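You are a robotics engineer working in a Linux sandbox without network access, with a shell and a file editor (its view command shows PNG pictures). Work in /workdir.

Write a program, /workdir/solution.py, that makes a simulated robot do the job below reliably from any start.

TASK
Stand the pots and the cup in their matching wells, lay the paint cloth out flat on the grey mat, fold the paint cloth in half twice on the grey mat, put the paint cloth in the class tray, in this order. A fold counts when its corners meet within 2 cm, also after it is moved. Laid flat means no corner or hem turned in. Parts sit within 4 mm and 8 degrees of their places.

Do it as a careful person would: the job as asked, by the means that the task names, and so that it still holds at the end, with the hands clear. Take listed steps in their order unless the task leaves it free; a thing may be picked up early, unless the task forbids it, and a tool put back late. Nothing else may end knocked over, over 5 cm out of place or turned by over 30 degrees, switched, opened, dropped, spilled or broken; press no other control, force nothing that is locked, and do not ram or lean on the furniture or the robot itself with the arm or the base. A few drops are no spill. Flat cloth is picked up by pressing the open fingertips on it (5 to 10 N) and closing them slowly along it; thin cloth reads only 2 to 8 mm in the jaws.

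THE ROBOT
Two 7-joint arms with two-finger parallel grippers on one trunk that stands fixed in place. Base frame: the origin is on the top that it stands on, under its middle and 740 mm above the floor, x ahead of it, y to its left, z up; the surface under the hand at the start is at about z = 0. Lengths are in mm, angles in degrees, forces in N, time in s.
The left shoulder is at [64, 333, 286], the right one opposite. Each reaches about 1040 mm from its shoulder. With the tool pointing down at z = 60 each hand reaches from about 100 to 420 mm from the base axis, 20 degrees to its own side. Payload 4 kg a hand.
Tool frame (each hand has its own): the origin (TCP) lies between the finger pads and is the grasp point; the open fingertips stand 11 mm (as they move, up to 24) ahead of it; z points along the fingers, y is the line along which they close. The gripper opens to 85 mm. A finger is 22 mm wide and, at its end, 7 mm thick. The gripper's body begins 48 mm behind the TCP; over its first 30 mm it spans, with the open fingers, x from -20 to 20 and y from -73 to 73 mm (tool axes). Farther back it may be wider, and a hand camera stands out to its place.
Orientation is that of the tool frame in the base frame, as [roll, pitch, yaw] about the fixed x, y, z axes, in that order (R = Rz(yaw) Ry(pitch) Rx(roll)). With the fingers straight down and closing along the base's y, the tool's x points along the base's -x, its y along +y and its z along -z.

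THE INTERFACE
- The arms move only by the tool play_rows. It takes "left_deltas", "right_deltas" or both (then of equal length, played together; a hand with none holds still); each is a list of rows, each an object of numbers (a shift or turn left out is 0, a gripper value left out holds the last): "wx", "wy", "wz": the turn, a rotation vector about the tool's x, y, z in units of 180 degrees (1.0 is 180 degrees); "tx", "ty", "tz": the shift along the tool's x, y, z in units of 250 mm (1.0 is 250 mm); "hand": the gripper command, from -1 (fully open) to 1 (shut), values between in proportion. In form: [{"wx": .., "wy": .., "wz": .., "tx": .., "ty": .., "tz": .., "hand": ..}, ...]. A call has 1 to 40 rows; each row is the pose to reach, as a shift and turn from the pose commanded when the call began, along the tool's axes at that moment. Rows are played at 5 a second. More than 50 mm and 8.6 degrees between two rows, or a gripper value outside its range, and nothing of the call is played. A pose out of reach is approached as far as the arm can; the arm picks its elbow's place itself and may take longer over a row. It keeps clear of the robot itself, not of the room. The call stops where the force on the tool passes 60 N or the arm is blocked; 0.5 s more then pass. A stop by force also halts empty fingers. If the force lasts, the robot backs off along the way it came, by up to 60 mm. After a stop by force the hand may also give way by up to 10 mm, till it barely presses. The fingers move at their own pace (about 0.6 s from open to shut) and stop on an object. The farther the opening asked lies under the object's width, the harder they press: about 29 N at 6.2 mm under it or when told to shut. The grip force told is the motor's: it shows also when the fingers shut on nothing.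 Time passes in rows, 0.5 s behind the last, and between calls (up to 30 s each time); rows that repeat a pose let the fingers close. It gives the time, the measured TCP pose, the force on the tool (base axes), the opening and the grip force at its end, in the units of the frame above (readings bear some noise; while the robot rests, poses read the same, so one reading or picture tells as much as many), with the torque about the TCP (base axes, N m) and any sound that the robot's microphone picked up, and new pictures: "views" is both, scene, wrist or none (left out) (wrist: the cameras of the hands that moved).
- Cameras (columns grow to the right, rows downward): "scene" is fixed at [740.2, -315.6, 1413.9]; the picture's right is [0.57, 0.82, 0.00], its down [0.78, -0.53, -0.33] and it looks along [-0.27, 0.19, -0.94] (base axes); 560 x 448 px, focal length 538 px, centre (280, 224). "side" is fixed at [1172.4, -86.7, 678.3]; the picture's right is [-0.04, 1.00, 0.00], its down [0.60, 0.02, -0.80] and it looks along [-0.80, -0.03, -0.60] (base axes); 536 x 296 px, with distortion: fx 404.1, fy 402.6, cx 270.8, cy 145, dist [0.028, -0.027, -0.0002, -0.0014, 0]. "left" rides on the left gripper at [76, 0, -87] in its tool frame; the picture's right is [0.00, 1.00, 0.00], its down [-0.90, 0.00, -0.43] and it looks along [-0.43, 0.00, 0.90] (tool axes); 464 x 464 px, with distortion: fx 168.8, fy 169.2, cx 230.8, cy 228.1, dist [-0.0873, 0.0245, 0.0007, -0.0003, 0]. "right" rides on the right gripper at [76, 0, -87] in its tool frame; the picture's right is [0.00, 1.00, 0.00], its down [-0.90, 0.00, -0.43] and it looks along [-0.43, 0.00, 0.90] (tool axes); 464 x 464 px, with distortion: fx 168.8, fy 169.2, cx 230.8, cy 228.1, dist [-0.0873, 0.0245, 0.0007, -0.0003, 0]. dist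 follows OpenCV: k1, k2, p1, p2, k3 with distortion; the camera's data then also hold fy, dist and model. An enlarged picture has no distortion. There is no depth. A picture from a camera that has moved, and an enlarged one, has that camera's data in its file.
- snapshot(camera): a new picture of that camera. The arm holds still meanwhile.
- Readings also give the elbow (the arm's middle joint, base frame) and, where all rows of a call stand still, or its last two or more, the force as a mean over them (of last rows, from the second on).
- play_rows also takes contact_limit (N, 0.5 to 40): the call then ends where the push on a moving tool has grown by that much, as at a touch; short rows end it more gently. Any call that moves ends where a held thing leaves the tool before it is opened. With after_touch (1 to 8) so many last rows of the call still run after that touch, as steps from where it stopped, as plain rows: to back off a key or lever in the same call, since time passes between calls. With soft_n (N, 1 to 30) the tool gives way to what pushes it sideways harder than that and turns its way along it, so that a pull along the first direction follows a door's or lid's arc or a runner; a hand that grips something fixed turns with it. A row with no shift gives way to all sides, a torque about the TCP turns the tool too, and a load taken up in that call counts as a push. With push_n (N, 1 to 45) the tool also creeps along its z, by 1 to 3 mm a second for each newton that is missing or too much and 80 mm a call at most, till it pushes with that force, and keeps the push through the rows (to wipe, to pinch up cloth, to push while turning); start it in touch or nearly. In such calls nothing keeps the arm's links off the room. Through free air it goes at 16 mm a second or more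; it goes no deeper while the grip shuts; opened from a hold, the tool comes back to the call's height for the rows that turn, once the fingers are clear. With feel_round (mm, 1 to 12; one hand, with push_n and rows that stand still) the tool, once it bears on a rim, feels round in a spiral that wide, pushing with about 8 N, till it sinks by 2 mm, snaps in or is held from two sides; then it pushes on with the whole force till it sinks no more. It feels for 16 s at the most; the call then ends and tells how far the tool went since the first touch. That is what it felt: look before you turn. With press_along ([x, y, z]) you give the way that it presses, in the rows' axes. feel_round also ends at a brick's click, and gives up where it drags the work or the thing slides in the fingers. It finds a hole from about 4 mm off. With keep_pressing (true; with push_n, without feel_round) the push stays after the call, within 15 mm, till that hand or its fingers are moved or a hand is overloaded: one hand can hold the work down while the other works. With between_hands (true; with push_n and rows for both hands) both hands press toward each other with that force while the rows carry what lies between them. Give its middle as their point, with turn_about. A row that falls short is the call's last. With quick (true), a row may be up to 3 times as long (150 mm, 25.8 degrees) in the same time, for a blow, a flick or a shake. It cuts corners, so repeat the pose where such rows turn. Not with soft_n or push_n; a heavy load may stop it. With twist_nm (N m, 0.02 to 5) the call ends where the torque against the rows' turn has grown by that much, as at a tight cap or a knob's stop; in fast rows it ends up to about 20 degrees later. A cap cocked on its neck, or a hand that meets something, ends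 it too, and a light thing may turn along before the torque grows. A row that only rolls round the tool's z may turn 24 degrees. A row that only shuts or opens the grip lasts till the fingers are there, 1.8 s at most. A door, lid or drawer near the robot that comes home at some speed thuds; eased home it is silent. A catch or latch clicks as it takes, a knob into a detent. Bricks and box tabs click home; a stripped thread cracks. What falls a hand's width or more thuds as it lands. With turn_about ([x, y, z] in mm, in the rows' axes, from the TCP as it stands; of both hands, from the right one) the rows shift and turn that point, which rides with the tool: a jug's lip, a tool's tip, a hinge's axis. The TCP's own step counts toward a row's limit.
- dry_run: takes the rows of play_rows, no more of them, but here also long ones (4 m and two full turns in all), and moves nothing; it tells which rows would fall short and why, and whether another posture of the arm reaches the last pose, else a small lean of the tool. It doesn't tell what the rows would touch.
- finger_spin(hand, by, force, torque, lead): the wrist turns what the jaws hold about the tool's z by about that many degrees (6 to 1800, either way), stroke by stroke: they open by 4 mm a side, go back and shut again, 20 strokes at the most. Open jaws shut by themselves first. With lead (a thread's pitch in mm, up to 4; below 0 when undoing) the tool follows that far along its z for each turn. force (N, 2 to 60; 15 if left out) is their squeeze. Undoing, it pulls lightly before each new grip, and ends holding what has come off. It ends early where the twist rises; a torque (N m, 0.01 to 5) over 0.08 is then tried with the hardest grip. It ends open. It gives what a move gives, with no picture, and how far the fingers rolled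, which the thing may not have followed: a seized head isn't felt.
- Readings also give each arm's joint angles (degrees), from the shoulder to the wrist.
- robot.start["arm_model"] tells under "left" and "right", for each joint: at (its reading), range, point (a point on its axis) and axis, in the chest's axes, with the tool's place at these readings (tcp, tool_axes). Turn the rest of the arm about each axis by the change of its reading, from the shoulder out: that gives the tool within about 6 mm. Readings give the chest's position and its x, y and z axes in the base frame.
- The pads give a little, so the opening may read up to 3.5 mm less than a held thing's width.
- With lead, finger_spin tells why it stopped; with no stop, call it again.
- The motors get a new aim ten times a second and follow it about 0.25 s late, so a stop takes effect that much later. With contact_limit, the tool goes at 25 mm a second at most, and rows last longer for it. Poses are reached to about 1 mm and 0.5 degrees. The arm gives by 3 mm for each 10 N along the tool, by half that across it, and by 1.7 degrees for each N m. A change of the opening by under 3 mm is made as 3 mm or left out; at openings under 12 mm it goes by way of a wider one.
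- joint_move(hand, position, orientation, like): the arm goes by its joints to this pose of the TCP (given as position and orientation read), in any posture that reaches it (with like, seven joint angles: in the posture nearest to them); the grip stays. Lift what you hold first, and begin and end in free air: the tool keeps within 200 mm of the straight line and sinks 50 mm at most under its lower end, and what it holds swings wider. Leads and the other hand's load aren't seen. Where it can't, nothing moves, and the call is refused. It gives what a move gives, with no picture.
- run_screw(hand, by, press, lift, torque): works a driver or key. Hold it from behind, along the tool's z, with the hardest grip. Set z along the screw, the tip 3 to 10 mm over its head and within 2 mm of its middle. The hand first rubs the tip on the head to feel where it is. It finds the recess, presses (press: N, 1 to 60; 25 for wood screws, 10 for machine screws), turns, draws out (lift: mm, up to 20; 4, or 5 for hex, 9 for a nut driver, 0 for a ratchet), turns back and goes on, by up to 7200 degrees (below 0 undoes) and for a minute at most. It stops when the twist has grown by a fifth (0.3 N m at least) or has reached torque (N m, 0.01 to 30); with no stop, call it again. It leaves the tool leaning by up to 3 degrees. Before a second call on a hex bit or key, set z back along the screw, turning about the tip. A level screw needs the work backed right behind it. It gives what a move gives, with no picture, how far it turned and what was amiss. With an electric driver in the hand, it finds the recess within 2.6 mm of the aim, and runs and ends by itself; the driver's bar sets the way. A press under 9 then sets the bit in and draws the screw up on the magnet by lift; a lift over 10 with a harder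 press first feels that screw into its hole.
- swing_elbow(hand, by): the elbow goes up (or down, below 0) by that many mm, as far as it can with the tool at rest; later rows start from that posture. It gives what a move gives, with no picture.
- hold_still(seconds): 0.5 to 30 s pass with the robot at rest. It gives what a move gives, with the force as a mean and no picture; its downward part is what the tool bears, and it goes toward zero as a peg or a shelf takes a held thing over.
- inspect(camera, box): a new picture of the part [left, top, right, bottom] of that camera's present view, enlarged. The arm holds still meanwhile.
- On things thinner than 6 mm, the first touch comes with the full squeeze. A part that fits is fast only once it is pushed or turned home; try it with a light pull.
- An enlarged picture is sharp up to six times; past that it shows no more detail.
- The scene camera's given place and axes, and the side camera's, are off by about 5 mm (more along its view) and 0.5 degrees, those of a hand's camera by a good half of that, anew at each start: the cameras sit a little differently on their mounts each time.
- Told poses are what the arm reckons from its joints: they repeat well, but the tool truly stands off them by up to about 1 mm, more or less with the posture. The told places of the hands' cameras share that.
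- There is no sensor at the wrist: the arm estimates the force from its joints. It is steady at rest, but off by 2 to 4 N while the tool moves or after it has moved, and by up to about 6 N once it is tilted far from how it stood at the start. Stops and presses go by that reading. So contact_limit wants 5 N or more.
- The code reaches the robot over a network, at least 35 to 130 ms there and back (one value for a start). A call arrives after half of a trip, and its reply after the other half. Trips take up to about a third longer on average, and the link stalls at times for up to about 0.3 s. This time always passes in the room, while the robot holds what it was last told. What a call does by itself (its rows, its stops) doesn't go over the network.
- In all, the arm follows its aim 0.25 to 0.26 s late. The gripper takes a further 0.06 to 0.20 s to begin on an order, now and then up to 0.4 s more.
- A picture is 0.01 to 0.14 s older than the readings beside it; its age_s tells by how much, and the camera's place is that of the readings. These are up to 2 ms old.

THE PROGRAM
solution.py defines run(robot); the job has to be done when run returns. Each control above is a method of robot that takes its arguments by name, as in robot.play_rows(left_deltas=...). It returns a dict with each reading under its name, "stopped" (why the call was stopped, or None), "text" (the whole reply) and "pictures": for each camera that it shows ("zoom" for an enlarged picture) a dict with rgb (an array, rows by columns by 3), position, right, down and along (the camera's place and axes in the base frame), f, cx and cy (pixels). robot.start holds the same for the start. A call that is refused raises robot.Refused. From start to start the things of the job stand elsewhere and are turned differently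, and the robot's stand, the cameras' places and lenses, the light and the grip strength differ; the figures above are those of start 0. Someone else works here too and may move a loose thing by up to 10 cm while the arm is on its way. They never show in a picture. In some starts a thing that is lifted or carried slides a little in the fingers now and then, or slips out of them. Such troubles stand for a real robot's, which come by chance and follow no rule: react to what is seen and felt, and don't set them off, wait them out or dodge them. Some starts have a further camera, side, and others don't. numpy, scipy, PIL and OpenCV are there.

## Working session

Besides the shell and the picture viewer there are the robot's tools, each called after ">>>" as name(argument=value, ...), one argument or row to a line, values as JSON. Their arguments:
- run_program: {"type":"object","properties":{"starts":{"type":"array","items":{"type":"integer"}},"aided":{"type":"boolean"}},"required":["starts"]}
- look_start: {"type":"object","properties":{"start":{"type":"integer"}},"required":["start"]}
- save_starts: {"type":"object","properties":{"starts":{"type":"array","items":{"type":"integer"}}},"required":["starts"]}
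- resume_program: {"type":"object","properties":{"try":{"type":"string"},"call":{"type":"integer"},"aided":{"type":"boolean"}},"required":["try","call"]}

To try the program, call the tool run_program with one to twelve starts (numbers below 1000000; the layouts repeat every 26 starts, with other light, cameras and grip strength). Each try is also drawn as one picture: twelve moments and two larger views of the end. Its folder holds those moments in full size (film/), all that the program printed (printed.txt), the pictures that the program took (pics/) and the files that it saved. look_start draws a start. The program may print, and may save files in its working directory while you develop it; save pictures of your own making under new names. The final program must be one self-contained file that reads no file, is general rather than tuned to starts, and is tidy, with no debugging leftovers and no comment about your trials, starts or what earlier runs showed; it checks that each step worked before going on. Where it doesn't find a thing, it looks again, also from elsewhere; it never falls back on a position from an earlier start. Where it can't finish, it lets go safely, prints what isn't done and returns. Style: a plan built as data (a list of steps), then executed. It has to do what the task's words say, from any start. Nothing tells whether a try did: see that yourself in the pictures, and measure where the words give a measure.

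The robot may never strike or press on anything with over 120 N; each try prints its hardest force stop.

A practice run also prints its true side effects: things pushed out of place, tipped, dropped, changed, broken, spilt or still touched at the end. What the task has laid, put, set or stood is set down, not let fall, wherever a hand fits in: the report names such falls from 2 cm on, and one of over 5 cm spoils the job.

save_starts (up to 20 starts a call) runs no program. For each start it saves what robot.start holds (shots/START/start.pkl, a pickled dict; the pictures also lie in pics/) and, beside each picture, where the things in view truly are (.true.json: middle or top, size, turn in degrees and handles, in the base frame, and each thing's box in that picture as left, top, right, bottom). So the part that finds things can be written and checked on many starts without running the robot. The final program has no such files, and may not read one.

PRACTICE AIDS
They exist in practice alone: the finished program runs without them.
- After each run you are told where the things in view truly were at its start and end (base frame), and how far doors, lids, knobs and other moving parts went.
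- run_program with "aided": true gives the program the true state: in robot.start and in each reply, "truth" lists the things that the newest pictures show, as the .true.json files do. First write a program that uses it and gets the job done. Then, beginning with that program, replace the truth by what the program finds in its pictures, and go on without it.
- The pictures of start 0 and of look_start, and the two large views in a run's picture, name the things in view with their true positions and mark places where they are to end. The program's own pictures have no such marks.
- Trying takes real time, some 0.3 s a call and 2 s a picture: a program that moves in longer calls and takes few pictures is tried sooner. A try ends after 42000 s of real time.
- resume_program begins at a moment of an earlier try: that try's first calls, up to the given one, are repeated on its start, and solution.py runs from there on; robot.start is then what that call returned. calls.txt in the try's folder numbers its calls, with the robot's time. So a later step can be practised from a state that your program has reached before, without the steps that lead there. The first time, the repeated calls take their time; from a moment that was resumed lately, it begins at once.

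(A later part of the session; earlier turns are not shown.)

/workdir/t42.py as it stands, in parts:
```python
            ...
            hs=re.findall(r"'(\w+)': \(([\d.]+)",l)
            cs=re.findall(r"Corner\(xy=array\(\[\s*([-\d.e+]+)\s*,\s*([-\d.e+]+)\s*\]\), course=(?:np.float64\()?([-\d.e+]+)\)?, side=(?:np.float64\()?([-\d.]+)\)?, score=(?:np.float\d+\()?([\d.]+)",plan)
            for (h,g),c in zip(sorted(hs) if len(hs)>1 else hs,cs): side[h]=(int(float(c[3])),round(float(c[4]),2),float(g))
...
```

```bash
cd /workdir && cat src/f_sight.py src/x_dev.py src/x_exp.py
```

```text
LONG, SHORT = 391.0, 272.0
STRIPES = (26.0, 41.5)


def spots(firsts, seconds):
    return np.array(list(itertools.product(firsts, seconds)), float)


def sides_of(quad):
    return np.linalg.norm(np.roll(quad, -1, axis=0) - quad, axis=1)


class Corner(collections.namedtuple("Corner", "xy course side score tip")):
    """A corner of the cloth. Its long hem runs along course; its short hem goes off to the left (side 1) or right."""

    def place(self, on_long, on_short):
        return self.xy + on_long * along(self.course) + on_short * along(self.course + 90 * self.side)

    @property
    def sure(self):
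        return self.score - 0.3 * (1 - self.tip)


class ClothSight:
    """What one picture shows of the cloth, on a level raster."""

    STRIPE_RUN = np.arange(4, 80, 8)
    LOOKS_OF_CORNER = (("plain", spots((4, 11, 18), STRIPE_RUN[2:])),
                       ("red", spots(STRIPES, STRIPE_RUN)),
                       ("plain", spots((33.7, 50), STRIPE_RUN)),
                       ("bare", spots((-4, -9), np.arange(-4, 80, 8))),
                       ("bare", spots(np.arange(-4, 54, 8), (-4, -9))))
    TIP = np.array([(6.0, 6.0), (5.0, 10.0), (10.0, 5.0)])

    def __init__(self, view, centre, radius, height, in_tray=False):
        self.grid = grid = Grid.around(centre, radius, 1.5)
        points = grid.points(height)
        self.seen = view.sample(view.clear, points) > 0.99
        r, g, b = np.log(view.sample(cv2.GaussianBlur(view.rgb, (0, 0), 0.5), points) + 6.0).transpose(2, 0, 1)
        tones = np.stack([r - g, b - g, g])
        inked = self.seen & (np.abs(tones[1] + 0.16) < 0.16)
        lines = ndimage.white_tophat(tones[0], 9) > 0.1
        from_bold, from_print = (ndimage.distance_transform_edt(~(inked & printed)) * grid.step
                                 for printed in (tones[0] > 0.52, (tones[0] > 0.52) | lines))
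        beside = self.seen & (from_bold > 3) & (from_bold < 9) & (np.abs(tones[0]) < 0.14) & (tones[1] < -0.02)
        beige = np.median(tones[:, beside], axis=1) if beside.sum() > 60 else (0.02, -0.12, np.percentile(g, 97))
        red, blue, light = tones - np.reshape(beige, (3, 1, 1))
        hue = np.maximum.reduce([blue / 0.18, (blue + 0.057 * red) / -0.24, red / -0.15, red / 0.16 * (from_print > 5)])
        dark = ramp(light + 1.08 * np.maximum(red, 0) * (from_print <= 5), 0.0, -0.45)
        bare = ramp(0.65 * hue + 0.35 * dark, 0.3, 0.7)
        if in_tray:
            bare = np.maximum(ramp(hue, 0.8, 1.2), ramp(red + 0.04 * np.minimum(light, 0), 0.02, 0.055) * (from_print > 2.5))
        self.picture = view.sample(view.rgb, points)  #D
        self.maps = {"cloth": (1 - bare) * self.seen, "bare": bare * self.seen}
        self.maps["red"] = self.maps["cloth"] * ramp(red, 0.15, 0.5)
        self.maps["plain"] = self.maps["cloth"] - self.maps["red"]

    def values(self, kind, xy):
        cells = np.moveaxis(self.grid.cell(xy), -1, 0)
        return ndimage.map_coordinates(self.maps[kind], cells, order=1)

    def patch(self):
        """The raster cells of the one patch of cloth that bears the most print."""
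        solid = ndimage.binary_opening(self.maps["cloth"] > 0.5, iterations=3)
        solid = ndimage.binary_closing(solid, iterations=2)
        labels, count = ndimage.label(solid)
        weights = ndimage.sum(self.maps["red"] * ndimage.binary_dilation(self.maps["plain"] > 0.8, iterations=3) + 0.02,
                              labels, np.arange(1, count + 1))
        if count == 0 or weights.max() < 80:
            return np.zeros_like(solid)
        return ndimage.binary_fill_holes(labels == 1 + np.argmax(weights))

    def places(self, inset=0):
        """The places on the patch that lie at least this far inside it."""
        return self.grid.place(np.argwhere(ndimage.distance_transform_edt(self.patch) * self.grid.step > inset))

    @property
    def centre(self):
        return self.places().mean(axis=0) if self.patch.any() else None

    @property
    def middle(self):
        """The place that lies deepest within the patch and near to its centre."""
        depth = ndimage.distance_transform_edt(self.patch) * self.grid.step
        return self.grid.peak(depth - 0.3 * np.hypot(self.grid.x - self.centre[0], self.grid.y - self.centre[1]))[0]

    @property
    def share(self):
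        """The patch's area as a share of the whole cloth's."""
        return self.patch.sum() * self.grid.step ** 2 / (LONG * SHORT)

    @property
    def cut_off(self):
        """Whether the patch reaches to where the picture ends."""
        return bool((self.patch & ~ndimage.binary_erosion(self.seen, iterations=6)).any())

    def likeness(self, xy, course, side):
        """How well each part of a corner's pattern matches, for arrays of places and courses."""
        turn = np.radians(course)[..., None, None]
        ahead = np.concatenate([np.cos(turn), np.sin(turn)], -1)
        aside = side * np.concatenate([-np.sin(turn), np.cos(turn)], -1)
        return np.array([self.values(kind, xy[..., None, :] + at[:, :1] * ahead + at[:, 1:] * aside).mean(axis=-1)
                         for kind, at in self.LOOKS_OF_CORNER + (("plain", self.TIP),)])

    def corner_near(self, xy, course, side):
        def misfit(trial):
            parts = self.likeness(trial[:2], trial[2], side)
            edges = self.values("cloth", [Corner(trial[:2], trial[2], side, 0, 0).place(*at) for at in hems])
            return -parts[:5].sum() - 0.3 * parts[5] + 0.5 * np.abs(edges - 0.5).mean()

        hems = np.vstack([spots([0], range(24, 70, 9)), spots(range(24, 58, 6), [0])])
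        first = np.array([*xy, course])
        best = optimize.minimize(misfit, first, method="Nelder-Mead", options={
            "initial_simplex": first + np.vstack([np.zeros(3), 3 * np.eye(3)]), "xatol": 0.2, "fatol": 0.003}).x
        parts = self.likeness(best[:2], best[2], side)
        return Corner(best[:2], wrap(best[2]), side, float(parts[:5].prod() ** 0.5), float(parts[5]))

    def corners(self):
        """The corners that lie open with nothing around them, the clearest first."""
        share = self.grid.ring_mean(self.patch.astype(np.float32), 30)
        outside = ndimage.distance_transform_edt(~self.patch) * self.grid.step
        places = self.grid.place(2 * np.argwhere(((share > 0.1) & (share < 0.36) & (outside < 16))[::2, ::2]))
        courses = np.arange(0.0, 360.0, 6.0)
        found = []
        for side in (1, -1):
            scores = self.likeness(places[:, None], courses[None], side)[:5].prod(axis=0)
            while scores.size and scores.max() > 0.15:
                place, course = np.unravel_index(np.argmax(scores), scores.shape)
                found.append(self.corner_near(places[place], courses[course], side))
                scores[np.linalg.norm(places - places[place], axis=1) < 35] = 0
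        found = [corner for corner in found if corner.sure > 0.55]
        found += [corner for corner in self.frame if all(norm(corner.xy - seen.xy) > 20 for seen in found)
                  and self.values("cloth", [corner.place(8, 45), corner.place(45, 8)]).min() > 0.5]
        return sorted(found, key=lambda corner: -corner.sure)

    def frame(self):
        """If the cloth lies flat but for its corners: where these belong, in turn and beginning with a long hem."""
        if self.share < 0.9:
            return []
        quad = self.outline()
        quad = np.roll(quad, np.argmax(sides_of(quad)) % 2, axis=0)
        excess = sides_of(quad) - [LONG, SHORT] * 2
        if excess.min() < -8 or excess.max() > 18:
            return []
        courses = [heading(quad[k ^ 1] - quad[k]) for k in range(4)]
        return [Corner(xy, course, np.sign(wrap(heading(quad.mean(axis=0) - xy) - course)), 0.9, 0.0)
                for xy, course in zip(quad, courses)]

    def tips(self):
        """The points at which the patch sticks out, as corners of no known side. Stripes speak for a true corner."""
        places, tips = self.places(), []
        for turn in range(0, 360, 20) if len(places) else ():
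            xy = places[np.argmax(places @ along(turn))]
            near = places[np.linalg.norm(places - xy, axis=1) < 70]
            pointed = 1 - len(near) * self.grid.step ** 2 / (math.pi * 70 ** 2 / 2)
            score = 0.6 * min(pointed, 0.5) + min(self.values("red", near).mean(), 0.15)
            tips.append(Corner(xy, heading(near.mean(axis=0) - xy), 0, score, 1.0))
        tips.sort(key=lambda tip: -tip.score)
        return [tip for k, tip in enumerate(tips) if all(norm(tip.xy - better.xy) > 40 for better in tips[:k])]

    def hems(self):
        """Pairs of open corners with a whole hem between them, and that hem's length."""
        for first, second in itertools.combinations(self.corners, 2):
            line = second.xy - first.xy
            for length, turn in ((LONG, 0), (SHORT, 90)):
                askew = max(abs(wrap(first.course + turn * first.side - heading(line))),
                            abs(wrap(second.course + turn * second.side - heading(-line))))
                if first.side != second.side and -45 < norm(line) - length < 12 and askew < 25:
                    yield first, second, length

    def lies_flat(self):
        """Whether the whole cloth shows, with no corner or hem turned in."""
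        whole = [corner for corner in self.corners if corner.score > 0.6 and corner.tip > 0.85]
        if not self.frame or not all(any(norm(place.xy - c.xy) < 8 for c in whole) for place in self.frame):
            return False
        quad = np.array([corner.place(8, 8) for corner in self.frame])
        cover = [self.values("cloth", np.linspace(a, b, 60)) for a, b in zip(quad, np.roll(quad, -1, axis=0))]
        return ndimage.uniform_filter1d(np.concatenate(cover), 6).min() > 0.5

    def outline(self):
        """The corners, in turn, of the four straight lines that fit the patch's rim."""
        rims, _ = cv2.findContours(self.patch.astype(np.uint8), cv2.RETR_EXTERNAL, cv2.CHAIN_APPROX_NONE)
        rim = self.grid.place(max(rims, key=len)[:, 0, ::-1]).astype(np.float32)
        quad = cv2.boxPoints(cv2.minAreaRect(rim)).astype(float)
        for reach in (25, 8):
            lines = []
            for a, b in zip(quad, np.roll(quad, -1, axis=0)):
                way = unit(b - a)
                on, off = (rim - a) @ way, (rim - a) @ (-way[1], way[0])
                near = rim[(np.abs(off) < reach) & (on > 12) & (on < norm(b - a) - 12)]
                fit = cv2.fitLine(near, cv2.DIST_HUBER, 0, 0.01, 0.01).ravel() if len(near) > 20 else (*way, *a)
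                lines.append(cross((fit[2], fit[3], 1), (fit[2] + fit[0], fit[3] + fit[1], 1)))
            meets = np.array([cross(lines[k - 1], lines[k]) for k in range(4)], float)
            quad = meets[:, :2] / meets[:, 2:]
        return quad + [unit(xy - quad.mean(axis=0)) for xy in quad]

    def mismatch(self, quad):
        """How far apart the corners of a twice folded cloth lie, whose outline ends with its open corner.

        Layers that stick out make steps there. The top layer's stripes tell its length, and so that of the bottom
        layer, which is the rest of the same sheet."""
        course = heading(quad[2] + quad[3] - quad[0] - quad[1])
        sharp = ndimage.binary_opening(self.patch | (self.maps["cloth"] > 0.5), np.ones((3, 3)))
        places = self.grid.place(np.argwhere(sharp & ndimage.binary_dilation(self.patch, iterations=3)))
        places = places[(places - quad[0]) @ along(course) > 110]
        ahead, inward = (places - quad[0]) @ along(course) - LONG / 2, (places - quad[3]) @ along(course - 90)
        steps = places[[np.argmax(ahead - 0.25 * inward), np.argmax(0.25 * ahead - inward)]]
        stripes = (self.values("red", places) > 0.5) & (inward > 25) & (inward < 75)
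        if stripes.sum() < 100:
            return math.inf
        top = np.polyfit(inward[stripes], ahead[stripes], 1)[1] + np.mean(STRIPES)
        lengthwise = ahead[inward < 35].max() - min(top, 3 - top)
        sideways = max(np.ptp(inward[ahead > ahead.max() - 50]) - SHORT / 2 - 1, 0)
        self.parts = np.round([norm(steps[0] - steps[1]), lengthwise, sideways, top], 1)  #D
        return max(norm(steps[0] - steps[1]), math.hypot(lengthwise, sideways))


Mat = collections.namedtuple("Mat", "centre far edge")
MAT_SIZE = np.array([500.0, 540.0])


def find_mat(view):
    """The grey mat's middle, the x of its far side and that of the table's edge beyond it (or None)."""
    grid = Grid((0, -500), (950, 700), 3.0)
    seen = view.sample(view.clear, grid.points())
    red, blue, light = (view.sample(tone, grid.points()) for tone in view.tones)
    grey = ramp(blue, -0.08, -0.02) * ramp(np.abs(red + 0.04), 0.16, 0.10) * ramp(np.abs(light + 0.1), 0.6, 0.4)
    wood = ramp(red, 0.10, 0.16) * ramp(blue, -0.15, -0.25)
    size = (MAT_SIZE / grid.step).round().astype(int)
    score = cv2.blur(((grey - wood) * seen).astype(np.float32), tuple(size[::-1]), borderType=cv2.BORDER_CONSTANT)
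    centre, share = grid.peak(score)
    if share < 0.3:
        return None
    far = centre[0] + MAT_SIZE[0] / 2
    beside = (np.abs(grid.y - centre[1]) < 220) & (seen > 0.99)
    profile = (blue * beside).sum(axis=1) / np.maximum(beside.sum(axis=1), 1)
    rise = np.convolve(profile, [0.25] * 4 + [0] + [-0.25] * 4, "same")
    rise *= (np.abs(grid.x[:, 0] - far - 95) < 80) & (ndimage.minimum_filter1d(beside.sum(axis=1), 11) > 40)
    return Mat(centre, far, grid.x[np.argmax(rise), 0] if rise.max() > 0.06 else None)
import time
T0 = time.time()
def log(*a):
    with open('log.txt', 'a') as f: print(*a, file=f)
def thing(r, name):
    return [t for t in (r.get('truth') or []) if t['name'].startswith(name)]
def true_xy(g, v):
    t = thing(g.now, v.paint + ' ')
    return t[0]['centre'] if t else ''
def trace(g, hands, tag=''):
    L = g.now; g.n = getattr(g, 'n', 0) + 1
    log(f"     .{tag} t={L['t']} R{time.time()-T0:.0f}", *[f"{h[0]}:{L[h+'_position']} F{[round(v) for v in L[h+'_ft_force']]} g{L[h+'_finger_gap']} q{[round(v) for v in L[h+'_joint angles']]}".replace(', ',',') for h in hands], ' '.join(L.get('pictures') or {}))
    for l in L['text'].split('\n'):
        if not l.startswith(('t:', 'left_', 'right_', 'chest', 'left joints', 'right joints')): log('       !', l[:220])
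def truth(g, r=None, quiet=False):
    t = thing(r or g.now, 'paint cloth')
    if not t:
        t = thing(g.call('snapshot', camera='scene'), 'paint cloth')
    if t:
        t = t[0]; g.open = t.get('lies_open')
        if not quiet: log('  TRUE cloth', {k: v for k, v in t.items() if k not in ('name', 'box', 'corners')})
        return np.array(t['own_corners']), np.array(t['centre'])
V = dict(rounds=30, cap=6000, hin=20, cin=17, drag=38, up=20, hover=5.5, hover2=7, lz=18, vend=0, same=False)
def short_truth(g, r=None):
    t = thing(r or g.now, 'paint cloth')
    if t: g.C = np.array(t[0]['own_corners']); g.open = t[0].get('lies_open')
    return (str(np.array(t[0]['own_corners']).round().astype(int).tolist()).replace(' ', ''), t[0].get('lies_open')) if t else None
def overtime():
    if time.time() - T0 > V.get('cap', 3000): raise Trouble('time')
def peek(W, tag, target=None, r=110):
    if target is not None and V.get('cams') and tag not in V.get('skip', ()):
        pics(W.rig, tag, target, r, V['cams'].get(tag, V['cams'][None]))
    elif V.get('peek', True):
        r = W.rig.call('snapshot', camera='scene'); log('PEEK', tag, r.get('t'), short_truth(W.rig, r))
    overtime()
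def report(W, sight, hand):
    g = W.rig; g.k = getattr(g, 'k', 0) + 1; T = short_truth(g); C = g.C[:, :2] if T else np.zeros((4, 2))
    log('SIGHT', g.k, hand, g.now['t'], T, [(int(np.argmin(np.linalg.norm(C - k.xy, axis=1))), round(float(np.min(np.linalg.norm(C - k.xy, axis=1)))), k.side, round(k.score, 2), round(k.tip, 1)) for k in sight.corners])
    G = sight.grid; im = np.ascontiguousarray(sight.picture.astype(np.uint8)); px = lambda p: tuple(int(round(x)) for x in G.cell(p)[::-1])
    for k in sight.corners:
        cv2.line(im, px(k.place(-5, -5)), px(k.place(55, -5)), (0, 255, 0), 1); cv2.line(im, px(k.place(-5, -5)), px(k.place(-5, 80)), (0, 255, 0), 1)
    for k, p in enumerate(C): cv2.circle(im, px(p), 4, [(0, 255, 0), (0, 255, 255), (0, 0, 255), (255, 0, 255)][k], 1)
    cv2.imwrite('sight%02d.png' % g.k, im[::-1, ::-1, ::-1])
    overtime()
def mismatch(g):
    if not hasattr(g, 'C'): return None
    C = g.C[:, :2]
    return round(norm(C[0] - C[1])), round(norm(C[2] - C[3])), round(max(norm(p - q) for p in C for q in C))
import os, re
SETUP = {7: ([495.12, -363.32], [2.68, -0.5, -1.94, 0.13, -0.13, -0.09], (408., 121.)), 6: ([496.75, -312.22], [0.08, -3.25, -1.7, -0.22, -0.14, 0.03], (411., 172.)), 13: ([495.66, -313.28], [-0.88, 2.07, 3.25, -0.07, 0.74, 0.47], (411., 166.))}
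def setup(robot, cap=2400):
    global T0; T0 = time.time()
    g = Rig(robot); S = int(re.search(r'start(\d+)', os.getcwd())[1]); V.update(cap=cap)
    tray, mount, mat = SETUP[S]
    g.mount['right'] = np.array(mount)
    P = PotWork.__new__(PotWork); P.rig = g; P.tray = Tray(tray, 0, []); W = ClothWork(g, P)
    W.mat = Mat(np.array(mat), mat[0] + 250, mat[0] + 290); W.hands.tray = P.tray
    P.check_tray = lambda *a: None; P.lies = {}; P.stood = set()
    return g, W, W.hands
def pics(g, *a):
    try: pics_(g, *a)
    except Exception as e: log('pics failed', repr(e))
    overtime()
def pics_(g, tag, target, r=110, cams=('scene', 'side')):
    g.np = getattr(g, 'np', 0) + 1; t = None
    for cam in cams:
        if cam in HANDS: v = g.as_view(cam, g.call('snapshot', camera=cam)['pictures'][cam])
        else:
            g.fixed = getattr(g, 'fixed', {})
            if cam not in g.fixed:
                try: g.fixed[cam] = View(g.robot.snapshot(camera=cam)['pictures'][cam])
                except Exception: g.fixed[cam] = None
            v = g.fixed[cam]
            if v is None: continue
        px = v.pixels([target + r * np.array(d) for d in np.vstack([np.eye(3), -np.eye(3)])])
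        c = v.pixels([target])[0]; h = min(max((px.max(0) - px.min(0)).max() / 2, 30), 140)
        box = np.clip([c - h, c + h], 0, v.rgb.shape[1::-1]).round().astype(int).ravel().tolist()
        try: z = g.call('inspect', camera=cam, box=box)
        except NoWay as e: log('inspect refused', e); continue
        cv2.imwrite('x%02d_%s_%s.png' % (g.np, tag, cam), np.asarray(z['pictures']['zoom']['rgb'])[..., ::-1])
        t = short_truth(g, z)
    log('PIC', g.np, tag, g.now['t'], t, {h: (tip_of(g.pose(h)).round().astype(int).tolist(), round(g.pose(h).yaw), g.gap(h)) for h in HANDS})
def trial(): return int(re.search(r'(\d+)_start', os.getcwd())[1]) if re.search(r'(\d+)_start', os.getcwd()) else 0
def corners(g):
    short_truth(g, g.call('snapshot', camera='scene')); return g.C.copy()
def spread_of(C): return round(max(norm(p - q) for p in C for q in C))
def arm_balls(hand, pose, gap=50):
    j = posture(hand, pose)[0]; wrist = pose.p - WRIST_TO_TCP * pose.axes[:, 2]
    out = unit(at(wrist - SHOULDER[hand], 0)); s = math.radians(j[1])
    elbow = SHOULDER[hand] + UPPER_ARM * (math.sin(s) * out + math.cos(s) * UP)
    b = hand_balls(gap); B = [np.hstack([pose.p + b[:, :3] @ pose.axes.T, b[:, 3:]])]
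    for a, c in ((SHOULDER[hand], elbow), (elbow, wrist)): B.append(np.hstack([np.linspace(a, c, 10), np.full((10, 1), 52)]))
    return np.vstack(B)
def arms_room(l, r):
    a, b = arm_balls('left', l), arm_balls('right', r)
    return round(float((np.linalg.norm(a[:, None, :3] - b[None, :, :3], axis=2) - a[:, 3:] - b[:, 3]).min()))
```

```bash
cd /workdir && python3 st3.py 049; python3 st3.py 048; diff src_048/g_hands.py src/g_hands.py
```

```text
235: pots 123
    FLAT 305 p2.8/2.8 [7,4,7,2] p3.7 p4.8 [-1,6,13,7] T20 E20.9 SETBACK 376 [-255,65,-242,67] T20 TROUBLE time END 946.8 9159
236: pots 138
    FLAT 505 p2.4/2.9 [12,3,9,3] p4.3 p3.1 [19,43,92,26] T189 SETBACK 601 [-247,107,-158,90] T189 TROUBLE time END 1011.0 9312
239: pots 143
    FLAT 271 p2.8/3.1 [5,3,8,2] p4.5 p6.4 [2,7,3,7] T10 E10.5 p5.3 [0,4,5,6] T7 E8.9 ALL DONE 406
    FLAT 919 p2.8/3.1 [6,4,9,3] p4.5 p6.7 TROUBLE time END 1009.6 9197
241: pots 136
    FLAT 260 p2.8/2.8 [3,2,9,1] p3.8 p6.3 [2,7,4,6] T13 E11.1 p5.2 [1,8,5,4] T10 E6.2 ALL DONE 382
    FLAT 716 p2.8/2.8 [2,2,10,2] p3.1 p4.9 [2,7,10,6] T15 E12.2 p4.9 [1,8,11,6] T12 E13.2 ALL DONE 850 END 853.1 8128
242: pots 270
    FLAT 400 p2.3/2.3 [3,2,10,3] p4.3 p5.2 [1,7,6,6] T16 E13.8 p4.3 [1,7,3,5] T12 E11.4 ALL DONE 519
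    FLAT 973 p2.3/2.9 [10,2,8,2] p3.2 p3.2 [84,5,98,96] T207 SETBACK 1096 [-206,59,-136,193] T207 TROUBLE time END 1170.2 9430
244: pots 180
    FLAT 300 p3.2/2.3 [3,2,9,3] p4.3 p6.5 [2,6,4,7] T11 E11.0 p5.9 [1,9,7,5] T8 E8.9 ALL DONE 425
    FLAT 553 p2.3/2.9 [4,3,8,2] p4.0 p3.6 [-2,4,27,31] T55 SETBACK 633 [-256,63,-227,91] T55 TROUBLE time END 1001.6 9210
247: pots 304
    FLAT 834 p2.9/2.9 [4,3,12,3] p2.4 p4.5 [-2,7,17,27] T45 SETBACK 923 [-255,67,-239,86] T45 TROUBLE time END 1043.0 9224
249: pots 138
    FLAT 317 p2.8/2.4 [1,5,10,0] p2.0 p4.0 [-2,3,10,10] T22 E22.8 SETBACK 409 [-257,62,-243,70] T22 TROUBLE time END 946.7 9286
251: pots 135
    FLAT 313 p3.2/3.2 [2,4,10,1] p3.7 p6.4 [2,4,4,8] T9 E12.3 p4.8 [0,7,5,6] T8 E10.3 ALL DONE 432
    FLAT 744 p3.7/3.9 [3,2,6,3] p2.8 p12.0 [14,55,100,-11] T188 SETBACK 826 [-240,113,-155,51] T188 TROUBLE time END 968.5 9202
252: pots 143
    FLAT 276 p3.2/3.2 [5,3,8,1] p6.8 p6.5 [3,6,4,7] T13 E10.7 p6.1 [0,8,5,5] T8 E8.4 ALL DONE 395
    FLAT 798 p3.6/3.6 [2,2,13,3] p4.3 p4.3 [1,5,5,7] T14 E13.1 p6.1 [-2,7,6,5] T11 E10.5 ALL DONE 927 END 930.1 8651
254: pots 136
    FLAT 338 p2.3/2.3 [1,2,9,4] p4.6 p4.6 [2,4,4,8] T13 E12.9 p4.9 [-3,5,18,6] T25 E37.3 SETBACK 453 [69,-60,69,-38] T25 [-182,-3,-189,25] T25
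    FLAT 910 p2.3/2.3 [7,3,7,2] p4.9 TROUBLE time END 984.0 9204
257: pots 135
    FLAT 456 p2.7/2.7 [0,4,9,0] p3.4 p4.6 [1,4,4,9] T14 E15.2 p6.5 [2,1,2,9] T8 E14.4 ALL DONE 582
    FLAT 769 p4.6/2.7 [2,2,12,1] p4.2 p5.7 [2,7,2,7] T10 E9.8 p4.6 [3,8,3,6] T7 E7.3 ALL DONE 889 END 892.5 8404
208: pots 129
    FLAT 385 p2.4/2.8 [5,2,5,5] p2.4 p4.3 [2,8,3,9] T13 E12.6 p4.8 [1,8,4,5] T8 E9.7 ALL DONE 522
    FLAT 697 p2.8/3.2 [3,5,8,0] p4.1 p5.6 [-1,6,14,7] T15 E16.0 p5.2 [-1,4,9,9] T14 E13.4 ALL DONE 834 END 837.2 7701
211: pots 136
    FLAT 277 p3.2/2.8 [7,2,12,2] p4.4 p5.3 [2,6,6,7] T11 E11.5 p4.8 [0,10,7,3] T9 E8.7 ALL DONE 414
    FLAT 578 p3.2/3.2 [4,4,9,0] p3.2 p6.4 [3,8,3,5] T12 E10.7 p6.4 [3,10,4,5] T11 E11.6 ALL DONE 708 TROUBLE time END 982.5 10032
212: pots 137
    FLAT 348 p3.2/2.4 [6,2,9,5] p3.6 p6.5 [2,6,4,7] T13 E10.2 p4.8 [2,4,3,5] T10 E10.0 ALL DONE 466 TROUBLE time END 972.7 9987
214: pots 140
    FLAT 348 p3.1/3.1 [8,2,11,1] p2.5 p4.5 [-1,7,6,8] T16 E13.2 p6.7 [3,6,3,8] T7 E11.0 ALL DONE 479 TROUBLE time END 941.9 10083
217: pots 141
    FLAT 460 p2.4/3.2 [5,3,8,2] p4.8 p6.4 [3,7,5,6] T13 E10.0 p6.0 [1,10,8,4] T9 E8.2 ALL DONE 587
    FLAT 805 p2.4/4.0 [5,1,8,3] p4.8 p4.8 [2,7,6,7] T18 E11.4 p4.8 TROUBLE time END 932.8 9968
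219: pots 174
    FLAT 305 p3.7/4.1 [2,3,5,2] p5.1 p4.4 [0,6,6,5] T13 E7.8 p6.1 [0,7,5,3] T12 E7.6 ALL DONE 434 TROUBLE time END 994.2 9908
220: pots 351
    FLAT 524 p2.4/2.4 [4,3,9,3] p4.4 p4.8 [1,6,4,6] T13 E10.6 p4.4 [0,2,4,6] T9 E8.2 ALL DONE 643 TROUBLE time END 1128.3 9799
222: pots 140
    FLAT 337 p2.8/3.2 [5,4,8,2] p3.2 p6.4 [2,5,3,8] T12 E12.3 p5.6 [0,6,4,7] T10 E12.8 ALL DONE 459
    FLAT 803 p2.8/4.0 [10,3,7,1] p3.6 p6.0 [3,5,3,10] T15 E16.7 p6.0 [0,7,3,7] T9 E11.4 ALL DONE 930 END 933.6 8808
224: pots 159
    FLAT 295 p3.1/2.3 [3,2,12,3] p4.3 p5.5 [2,6,5,8] T15 E13.9 p5.9 [1,6,4,6] T11 E9.6 ALL DONE 423 TROUBLE time END 851.4 10107
227: pots 144
    FLAT 334 p2.9/2.9 [2,3,8,0] p3.2 p4.3 [1,8,11,4] T16 E12.4 p4.7 [-1,8,12,5] T12 E14.4 ALL DONE 451 TROUBLE time END 883.2 9971
229: pots 136
    FLAT 269 p3.3/3.5 [10,1,10,1] p4.0 p6.4 [2,5,4,7] T16 E12.6 p5.5 [1,6,5,6] T12 E9.3 ALL DONE 403 TROUBLE time END 848.0 9683
230: pots 137 TROUBLE time END 863.4 9902
16,23d15
< class Mishap(Exception):
<     """Something that went wrong with the cloth and is put right by starting afresh."""
< 
< 
< class NoWay(Mishap):
<     """A move that the arms can't make."""
< 
< 
235c227,228
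<         """Sets the open fingertips on the cloth; returns how deep each hand must go to press with its pinch's force."""
---
>         """Sets the open fingertips on the cloth, and eases off where it lies thick.
>         Returns how deep each hand must go to press with its pinch's force."""
237,240c230,238
<         self.press({hand: [(pressed(pose, PINCH_GAP, min(depth, -HOVER if hand == hovering else 2)), PINCH_GAP)
<                            for depth in (-25, -12, -6, -2, 1, 2, 2, 2)] for hand, pose in plan.poses.items()})
<         return {hand: 2 + np.clip(0.6 * (pinch.force - self.rig.now[hand + "_ft_force"][2]), -1, 8)
<                 for hand, pinch in plan.move.pinches.items()}
---
>         depths = {hand: -HOVER if hand == hovering else 2 for hand in plan.poses}
>         for descent in [(-25, -12, -6, -2, 1, 2, 2, 2)] + [(2, 2)] * 4:
>             self.press({hand: [(pressed(pose, PINCH_GAP, min(depth, depths[hand])), PINCH_GAP) for depth in descent]
>                         for hand, pose in plan.poses.items()})
>             lacks = {hand: pinch.force - self.rig.now[hand + "_ft_force"][2] for hand, pinch in plan.move.pinches.items()}
>             if min(lacks.values()) > -5:
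>                 break
>             depths = {hand: depth + 0.3 * min(lacks[hand], 0) for hand, depth in depths.items()}
>         return {hand: depth + np.clip(0.6 * lacks[hand], -1, 8) for hand, depth in depths.items()}
```

```bash
cd /workdir && for r in runs/048_* runs/049_*; do echo "== $r"; grep -A12 '^HEM' $r/log.txt | grep -E '^(HEM|PINCH|FOLDED|PIC)' | cut -c1-260 | sed -e "s/np.float64//g" | awk '/^HEM/{print; next} /^PINCH/{print; next} /^FOLDED/{print; next}' ; done | cut -c1-230 | head -150
```

```text
== runs/048_start208
HEM [[378.0, 78.3], [517.7, 78.3]] true [[514.0, 274.0, 1.0], [513.0, -118.0, 1.0], [508.0, -121.0, 1.0], [508.0, 274.0, 1.0]]
PINCH {'right': (2.4, 4, (1.9))}
PINCH {'left': (4.3, -2, -8.0)}
HEM [[378.7, 79.6], [517.3, 77.1]] true [[510.0, 276.0, 1.0], [505.0, -121.0, 1.0], [507.0, -121.0, 2.0], [513.0, 274.0, 2.0]]
== runs/048_start211
HEM [[377.4, 126.4], [515.7, 124.5]] true [[510.0, 324.0, 3.0], [510.0, -71.0, 2.0], [507.0, -76.0, 1.0], [511.0, 320.0, 1.0]]
PINCH {'right': (4.4, 7, (1.6))}
PINCH {'left': (5.3, 0, -8.0)}
HEM [[380.5, 125.5], [518.1, 128.0]] true [[511.0, 327.0, 1.0], [511.0, -70.0, 1.0], [512.0, -69.0, 7.0], [508.0, 325.0, 3.0]]
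PINCH {'right': (3.2, 5, (3.0))}
PINCH {'left': (6.4, -1, -8.0)}
== runs/048_start212
HEM [[375.7, 128.8], [515.1, 127.6]] true [[511.0, 327.0, 2.0], [513.0, -67.0, 1.0], [508.0, -72.0, 1.0], [507.0, 327.0, 1.0]]
PINCH {'right': (3.6, 7, (2.9))}
PINCH {'left': (6.5, 0, -8.0)}
== runs/048_start214
HEM [[377.9, 128.0], [515.3, 126.7]] true [[513.0, 326.0, 2.0], [513.0, -69.0, 4.0], [509.0, -73.0, 1.0], [512.0, 323.0, 1.0]]
PINCH {'right': (2.5, 6, (2.1))}
PINCH {'left': (4.5, 1, -8.0)}
== runs/048_start217
HEM [[374.3, 130.6], [512.8, 132.1]] true [[509.0, 329.0, 7.0], [512.0, -65.0, 2.0], [510.0, -68.0, 1.0], [507.0, 329.0, 1.0]]
PINCH {'right': (4.8, 7, (2.2))}
PINCH {'left': (6.4, 0, -8.0)}
HEM [[374.9, 129.1], [513.1, 130.6]] true [[510.0, 326.0, 6.0], [512.0, -66.0, 2.0], [507.0, -70.0, 1.0], [507.0, 326.0, 1.0]]
PINCH {'right': (4.8, 7, (1.5))}
PINCH {'left': (4.8, 0, -8.0)}
== runs/048_start219
HEM [[379.5, 176.1], [518.0, 174.4]] true [[509.0, 375.0, 3.0], [510.0, -20.0, 2.0], [507.0, -21.0, 1.0], [502.0, 372.0, 1.0]]
PINCH {'right': (5.1, 8, (2.5))}
PINCH {'left': (4.4, -1, -8.0)}
== runs/048_start220
HEM [[375.7, 125.9], [514.3, 127.5]] true [[510.0, 325.0, 2.0], [508.0, -72.0, 2.0], [503.0, -72.0, 1.0], [506.0, 323.0, 1.0]]
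PINCH {'right': (4.4, 9, (2.0))}
PINCH {'left': (4.8, -1, -8.0)}
== runs/048_start222
HEM [[377.6, 174.5], [516.5, 172.9]] true [[508.0, 375.0, 1.0], [504.0, -23.0, 1.0], [508.0, -24.0, 7.0], [512.0, 371.0, 1.0]]
PINCH {'right': (3.2, 8, (3.6))}
PINCH {'left': (6.4, 1, -8.0)}
HEM [[375.0, 173.7], [513.0, 172.2]] true [[507.0, 372.0, 1.0], [504.0, -23.0, 1.0], [509.0, -24.0, 3.0], [511.0, 370.0, 2.0]]
PINCH {'right': (3.6, 7, (4.1))}
PINCH {'left': (6.0, 0, -8.0)}
== runs/048_start224
HEM [[378.0, 128.7], [516.6, 130.4]] true [[511.0, 326.0, 2.0], [510.0, -67.0, 2.0], [509.0, -69.0, 1.0], [510.0, 326.0, 1.0]]
PINCH {'right': (4.3, 6, (1.9))}
PINCH {'left': (5.5, 1, -8.0)}
== runs/048_start227
HEM [[376.5, 127.8], [514.4, 127.1]] true [[507.0, 326.0, 1.0], [511.0, -70.0, 1.0], [511.0, -68.0, 2.0], [512.0, 323.0, 2.0]]
PINCH {'right': (3.2, 5, (2.5))}
PINCH {'left': (4.3, 3, -8.0)}
== runs/048_start229
HEM [[377.2, 173.7], [514.5, 173.6]] true [[512.0, 373.0, 3.0], [510.0, -23.0, 1.0], [506.0, -26.0, 1.0], [511.0, 369.0, 1.0]]
PINCH {'right': (4.0, 9, (2.7))}
PINCH {'left': (6.4, 0, -8.0)}
== runs/048_start230
== runs/049_start235
HEM [[376.6, 127.0], [515.7, 127.0]] true [[508.0, 326.0, 1.0], [509.0, -70.0, 1.0], [511.0, -73.0, 5.0], [513.0, 324.0, 1.0]]
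PINCH {'right': (3.7, 7, (3.9))}
PINCH {'left': (4.8, 0, -8.0)}
== runs/049_start236
HEM [[374.1, 176.1], [512.8, 175.2]] true [[507.0, -22.0, 1.0], [508.0, 375.0, 1.0], [511.0, 375.0, 6.0], [511.0, -19.0, 2.0]]
PINCH {'right': (4.3, 9, (3.9))}
PINCH {'left': (3.1, 1, -8.0)}
== runs/049_start239
HEM [[375.6, 127.5], [514.5, 128.9]] true [[512.0, 327.0, 3.0], [512.0, -67.0, 4.0], [510.0, -70.0, 3.0], [509.0, 324.0, 1.0]]
PINCH {'right': (4.5, 7, (2.2))}
PINCH {'left': (6.4, 0, -8.0)}
HEM [[375.9, 126.7], [515.2, 128.0]] true [[510.0, 326.0, 1.0], [514.0, -70.0, 1.0], [513.0, -71.0, 3.0], [514.0, 323.0, 1.0]]
PINCH {'right': (4.5, 8, (2.7))}
PINCH {'left': (6.7, -1, -8.0)}
== runs/049_start241
HEM [[378.7, 75.9], [516.2, 75.5]] true [[512.0, 276.0, 4.0], [511.0, -121.0, 6.0], [508.0, -121.0, 4.0], [509.0, 274.0, 1.0]]
PINCH {'right': (3.8, 8, (2.5))}
PINCH {'left': (6.3, 0, -8.0)}
HEM [[380.5, 76.4], [518.4, 75.4]] true [[511.0, 275.0, 7.0], [511.0, -118.0, 12.0], [511.0, -122.0, 1.0], [512.0, 276.0, 1.0]]
PINCH {'right': (3.1, 6, (3.5))}
PINCH {'left': (4.9, -1, -8.0)}
== runs/049_start242
HEM [[374.3, 126.8], [512.8, 127.7]] true [[508.0, 328.0, 2.0], [510.0, -67.0, 3.0], [509.0, -70.0, 1.0], [505.0, 329.0, 1.0]]
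PINCH {'right': (4.3, 5, (2.5))}
PINCH {'left': (5.2, -1, -8.0)}
HEM [[373.6, 127.2], [512.0, 126.1]] true [[510.0, -69.0, 10.0], [509.0, 318.0, 3.0], [510.0, 328.0, 1.0], [508.0, -66.0, 7.0]]
PINCH {'right': (3.2, 5, (1.4))}
PINCH {'left': (3.2, -2, -8.0)}
== runs/049_start244
HEM [[377.3, 178.2], [515.8, 178.1]] true [[512.0, 375.0, 3.0], [510.0, -22.0, 1.0], [506.0, -24.0, 1.0], [510.0, 375.0, 1.0]]
PINCH {'right': (4.3, 7, (2.4))}
PINCH {'left': (6.5, 0, -8.0)}
HEM [[378.2, 177.8], [516.5, 180.1]] true [[513.0, -21.0, 1.0], [503.0, 377.0, 1.0], [507.0, 375.0, 2.0], [515.0, -20.0, 3.0]]
PINCH {'right': (4.0, 6, (2.1))}
PINCH {'left': (3.6, 4, -8.0)}
== runs/049_start247
HEM [[378.7, 129.1], [517.3, 128.5]] true [[512.0, 326.0, 2.0], [511.0, -68.0, 1.0], [508.0, -71.0, 1.0], [511.0, 325.0, 1.0]]
PINCH {'right': (2.4, 8, (3.0))}
PINCH {'left': (4.5, 4, -8.0)}
== runs/049_start249
HEM [[375.8, 127.7], [514.4, 127.7]] true [[510.0, 329.0, 1.0], [508.0, -69.0, 1.0], [506.0, -67.0, 12.0], [513.0, 326.0, 2.0]]
PINCH {'right': (2.0, 6, (2.5))}
PINCH {'left': (4.0, 0, -8.0)}
== runs/049_start251
HEM [[377.9, 128.4], [516.0, 129.5]] true [[511.0, 327.0, 1.0], [511.0, -71.0, 1.0], [514.0, -73.0, 5.0], [513.0, 324.0, 2.0]]
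PINCH {'right': (3.7, 6, (4.3))}
PINCH {'left': (6.4, -2, -8.0)}
HEM [[378.0, 130.3], [516.2, 128.7]] true [[512.0, -72.0, 2.0], [512.0, 323.0, 1.0], [514.0, 323.0, 2.0], [510.0, -68.0, 14.0]]
PINCH {'right': (2.8, 7, (3.9))}
PINCH {'left': (12.0, -2, -8.0)}
== runs/049_start252
HEM [[376.7, 123.2], [514.7, 124.6]] true [[511.0, 324.0, 3.0], [512.0, -73.0, 2.0], [511.0, -73.0, 1.0], [511.0, 325.0, 1.0]]
PINCH {'right': (6.8, 9, (3.7))}
PINCH {'left': (6.5, 1, -8.0)}
HEM [[373.5, 121.1], [511.8, 121.7]] true [[507.0, 324.0, 1.0], [497.0, -72.0, 1.0], [501.0, -78.0, 1.0], [508.0, 316.0, 15.0]]
PINCH {'right': (4.3, 8, (3.8))}
PINCH {'left': (4.3, 2, -8.0)}
== runs/049_start254
HEM [[378.0, 130.4], [517.0, 129.9]] true [[507.0, 327.0, 1.0], [506.0, -69.0, 1.0], [509.0, -71.0, 2.0], [511.0, 320.0, 1.0]]
PINCH {'right': (4.6, 8, (3.1))}
PINCH {'left': (4.6, -1, -8.0)}
HEM [[376.5, 130.0], [515.0, 130.0]] true [[505.0, 327.0, 3.0], [507.0, -68.0, 1.0], [510.0, -68.0, 3.0], [511.0, 322.0, 3.0]]
PINCH {'right': (4.9, 6, (1.9))}
== runs/049_start257
HEM [[379.3, 24.5], [517.3, 23.3]] true [[509.0, -170.0, 6.0], [505.0, 218.0, 16.0], [507.0, 227.0, 4.0], [508.0, -169.0, 1.0]]
PINCH {'right': (3.4, 6, (1.0))}
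PINCH {'left': (4.6, 2, -8.0)}
HEM [[378.0, 26.0], [515.6, 28.3]] true [[507.0, -170.0, 1.0], [507.0, 224.0, 9.0], [502.0, 229.0, 10.0], [511.0, -165.0, 2.0]]
PINCH {'right': (4.2, 8, (1.6))}
PINCH {'left': (5.7, 2, -8.0)}
```

```bash
cd /workdir && cat mt.py; ls runs/049_start236 | head -80
```

```text
"""mt.py RUN_startS cols size pattern... -> v/a.png"""
import sys,glob,cv2,numpy as np,dev
d=sys.argv[1]; cols=int(sys.argv[2]); sz=int(sys.argv[3]); ims=[]
for p in sys.argv[4:]:
    for f in sorted(glob.glob(f'runs/{d}/x{p}.png')):
        im=cv2.imread(f)[...,::-1]; s=sz/max(im.shape[:2]); im=cv2.resize(im,None,fx=s,fy=s,interpolation=cv2.INTER_AREA)
        cv2.putText(im,(f.split('/')[1].split('start')[1]+' ' if '*' in d else '')+f.split('/')[-1][1:-4],(2,11),0,0.4,(255,255,0),1); ims.append(im)
dev.save('a.png',dev.tiles(ims,cols))
calls.txt
film
film.png
log.txt
pics
printed.txt
sight01.png
sight02.png
sight03.png
sight04.png
sight05.png
sight06.png
sight07.png
sight08.png
sight09.png
sight10.png
sight11.png
sight12.png
sight13.png
sight14.png
sight15.png
sight16.png
sight17.png
sight18.png
sight19.png
sight20.png
sight21.png
sight22.png
sight23.png
sight24.png
sight25.png
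sight26.png
sight27.png
solution.py
x01_foldlift_left.png
x02_shut_left.png
x03_foldlift_left.png
```

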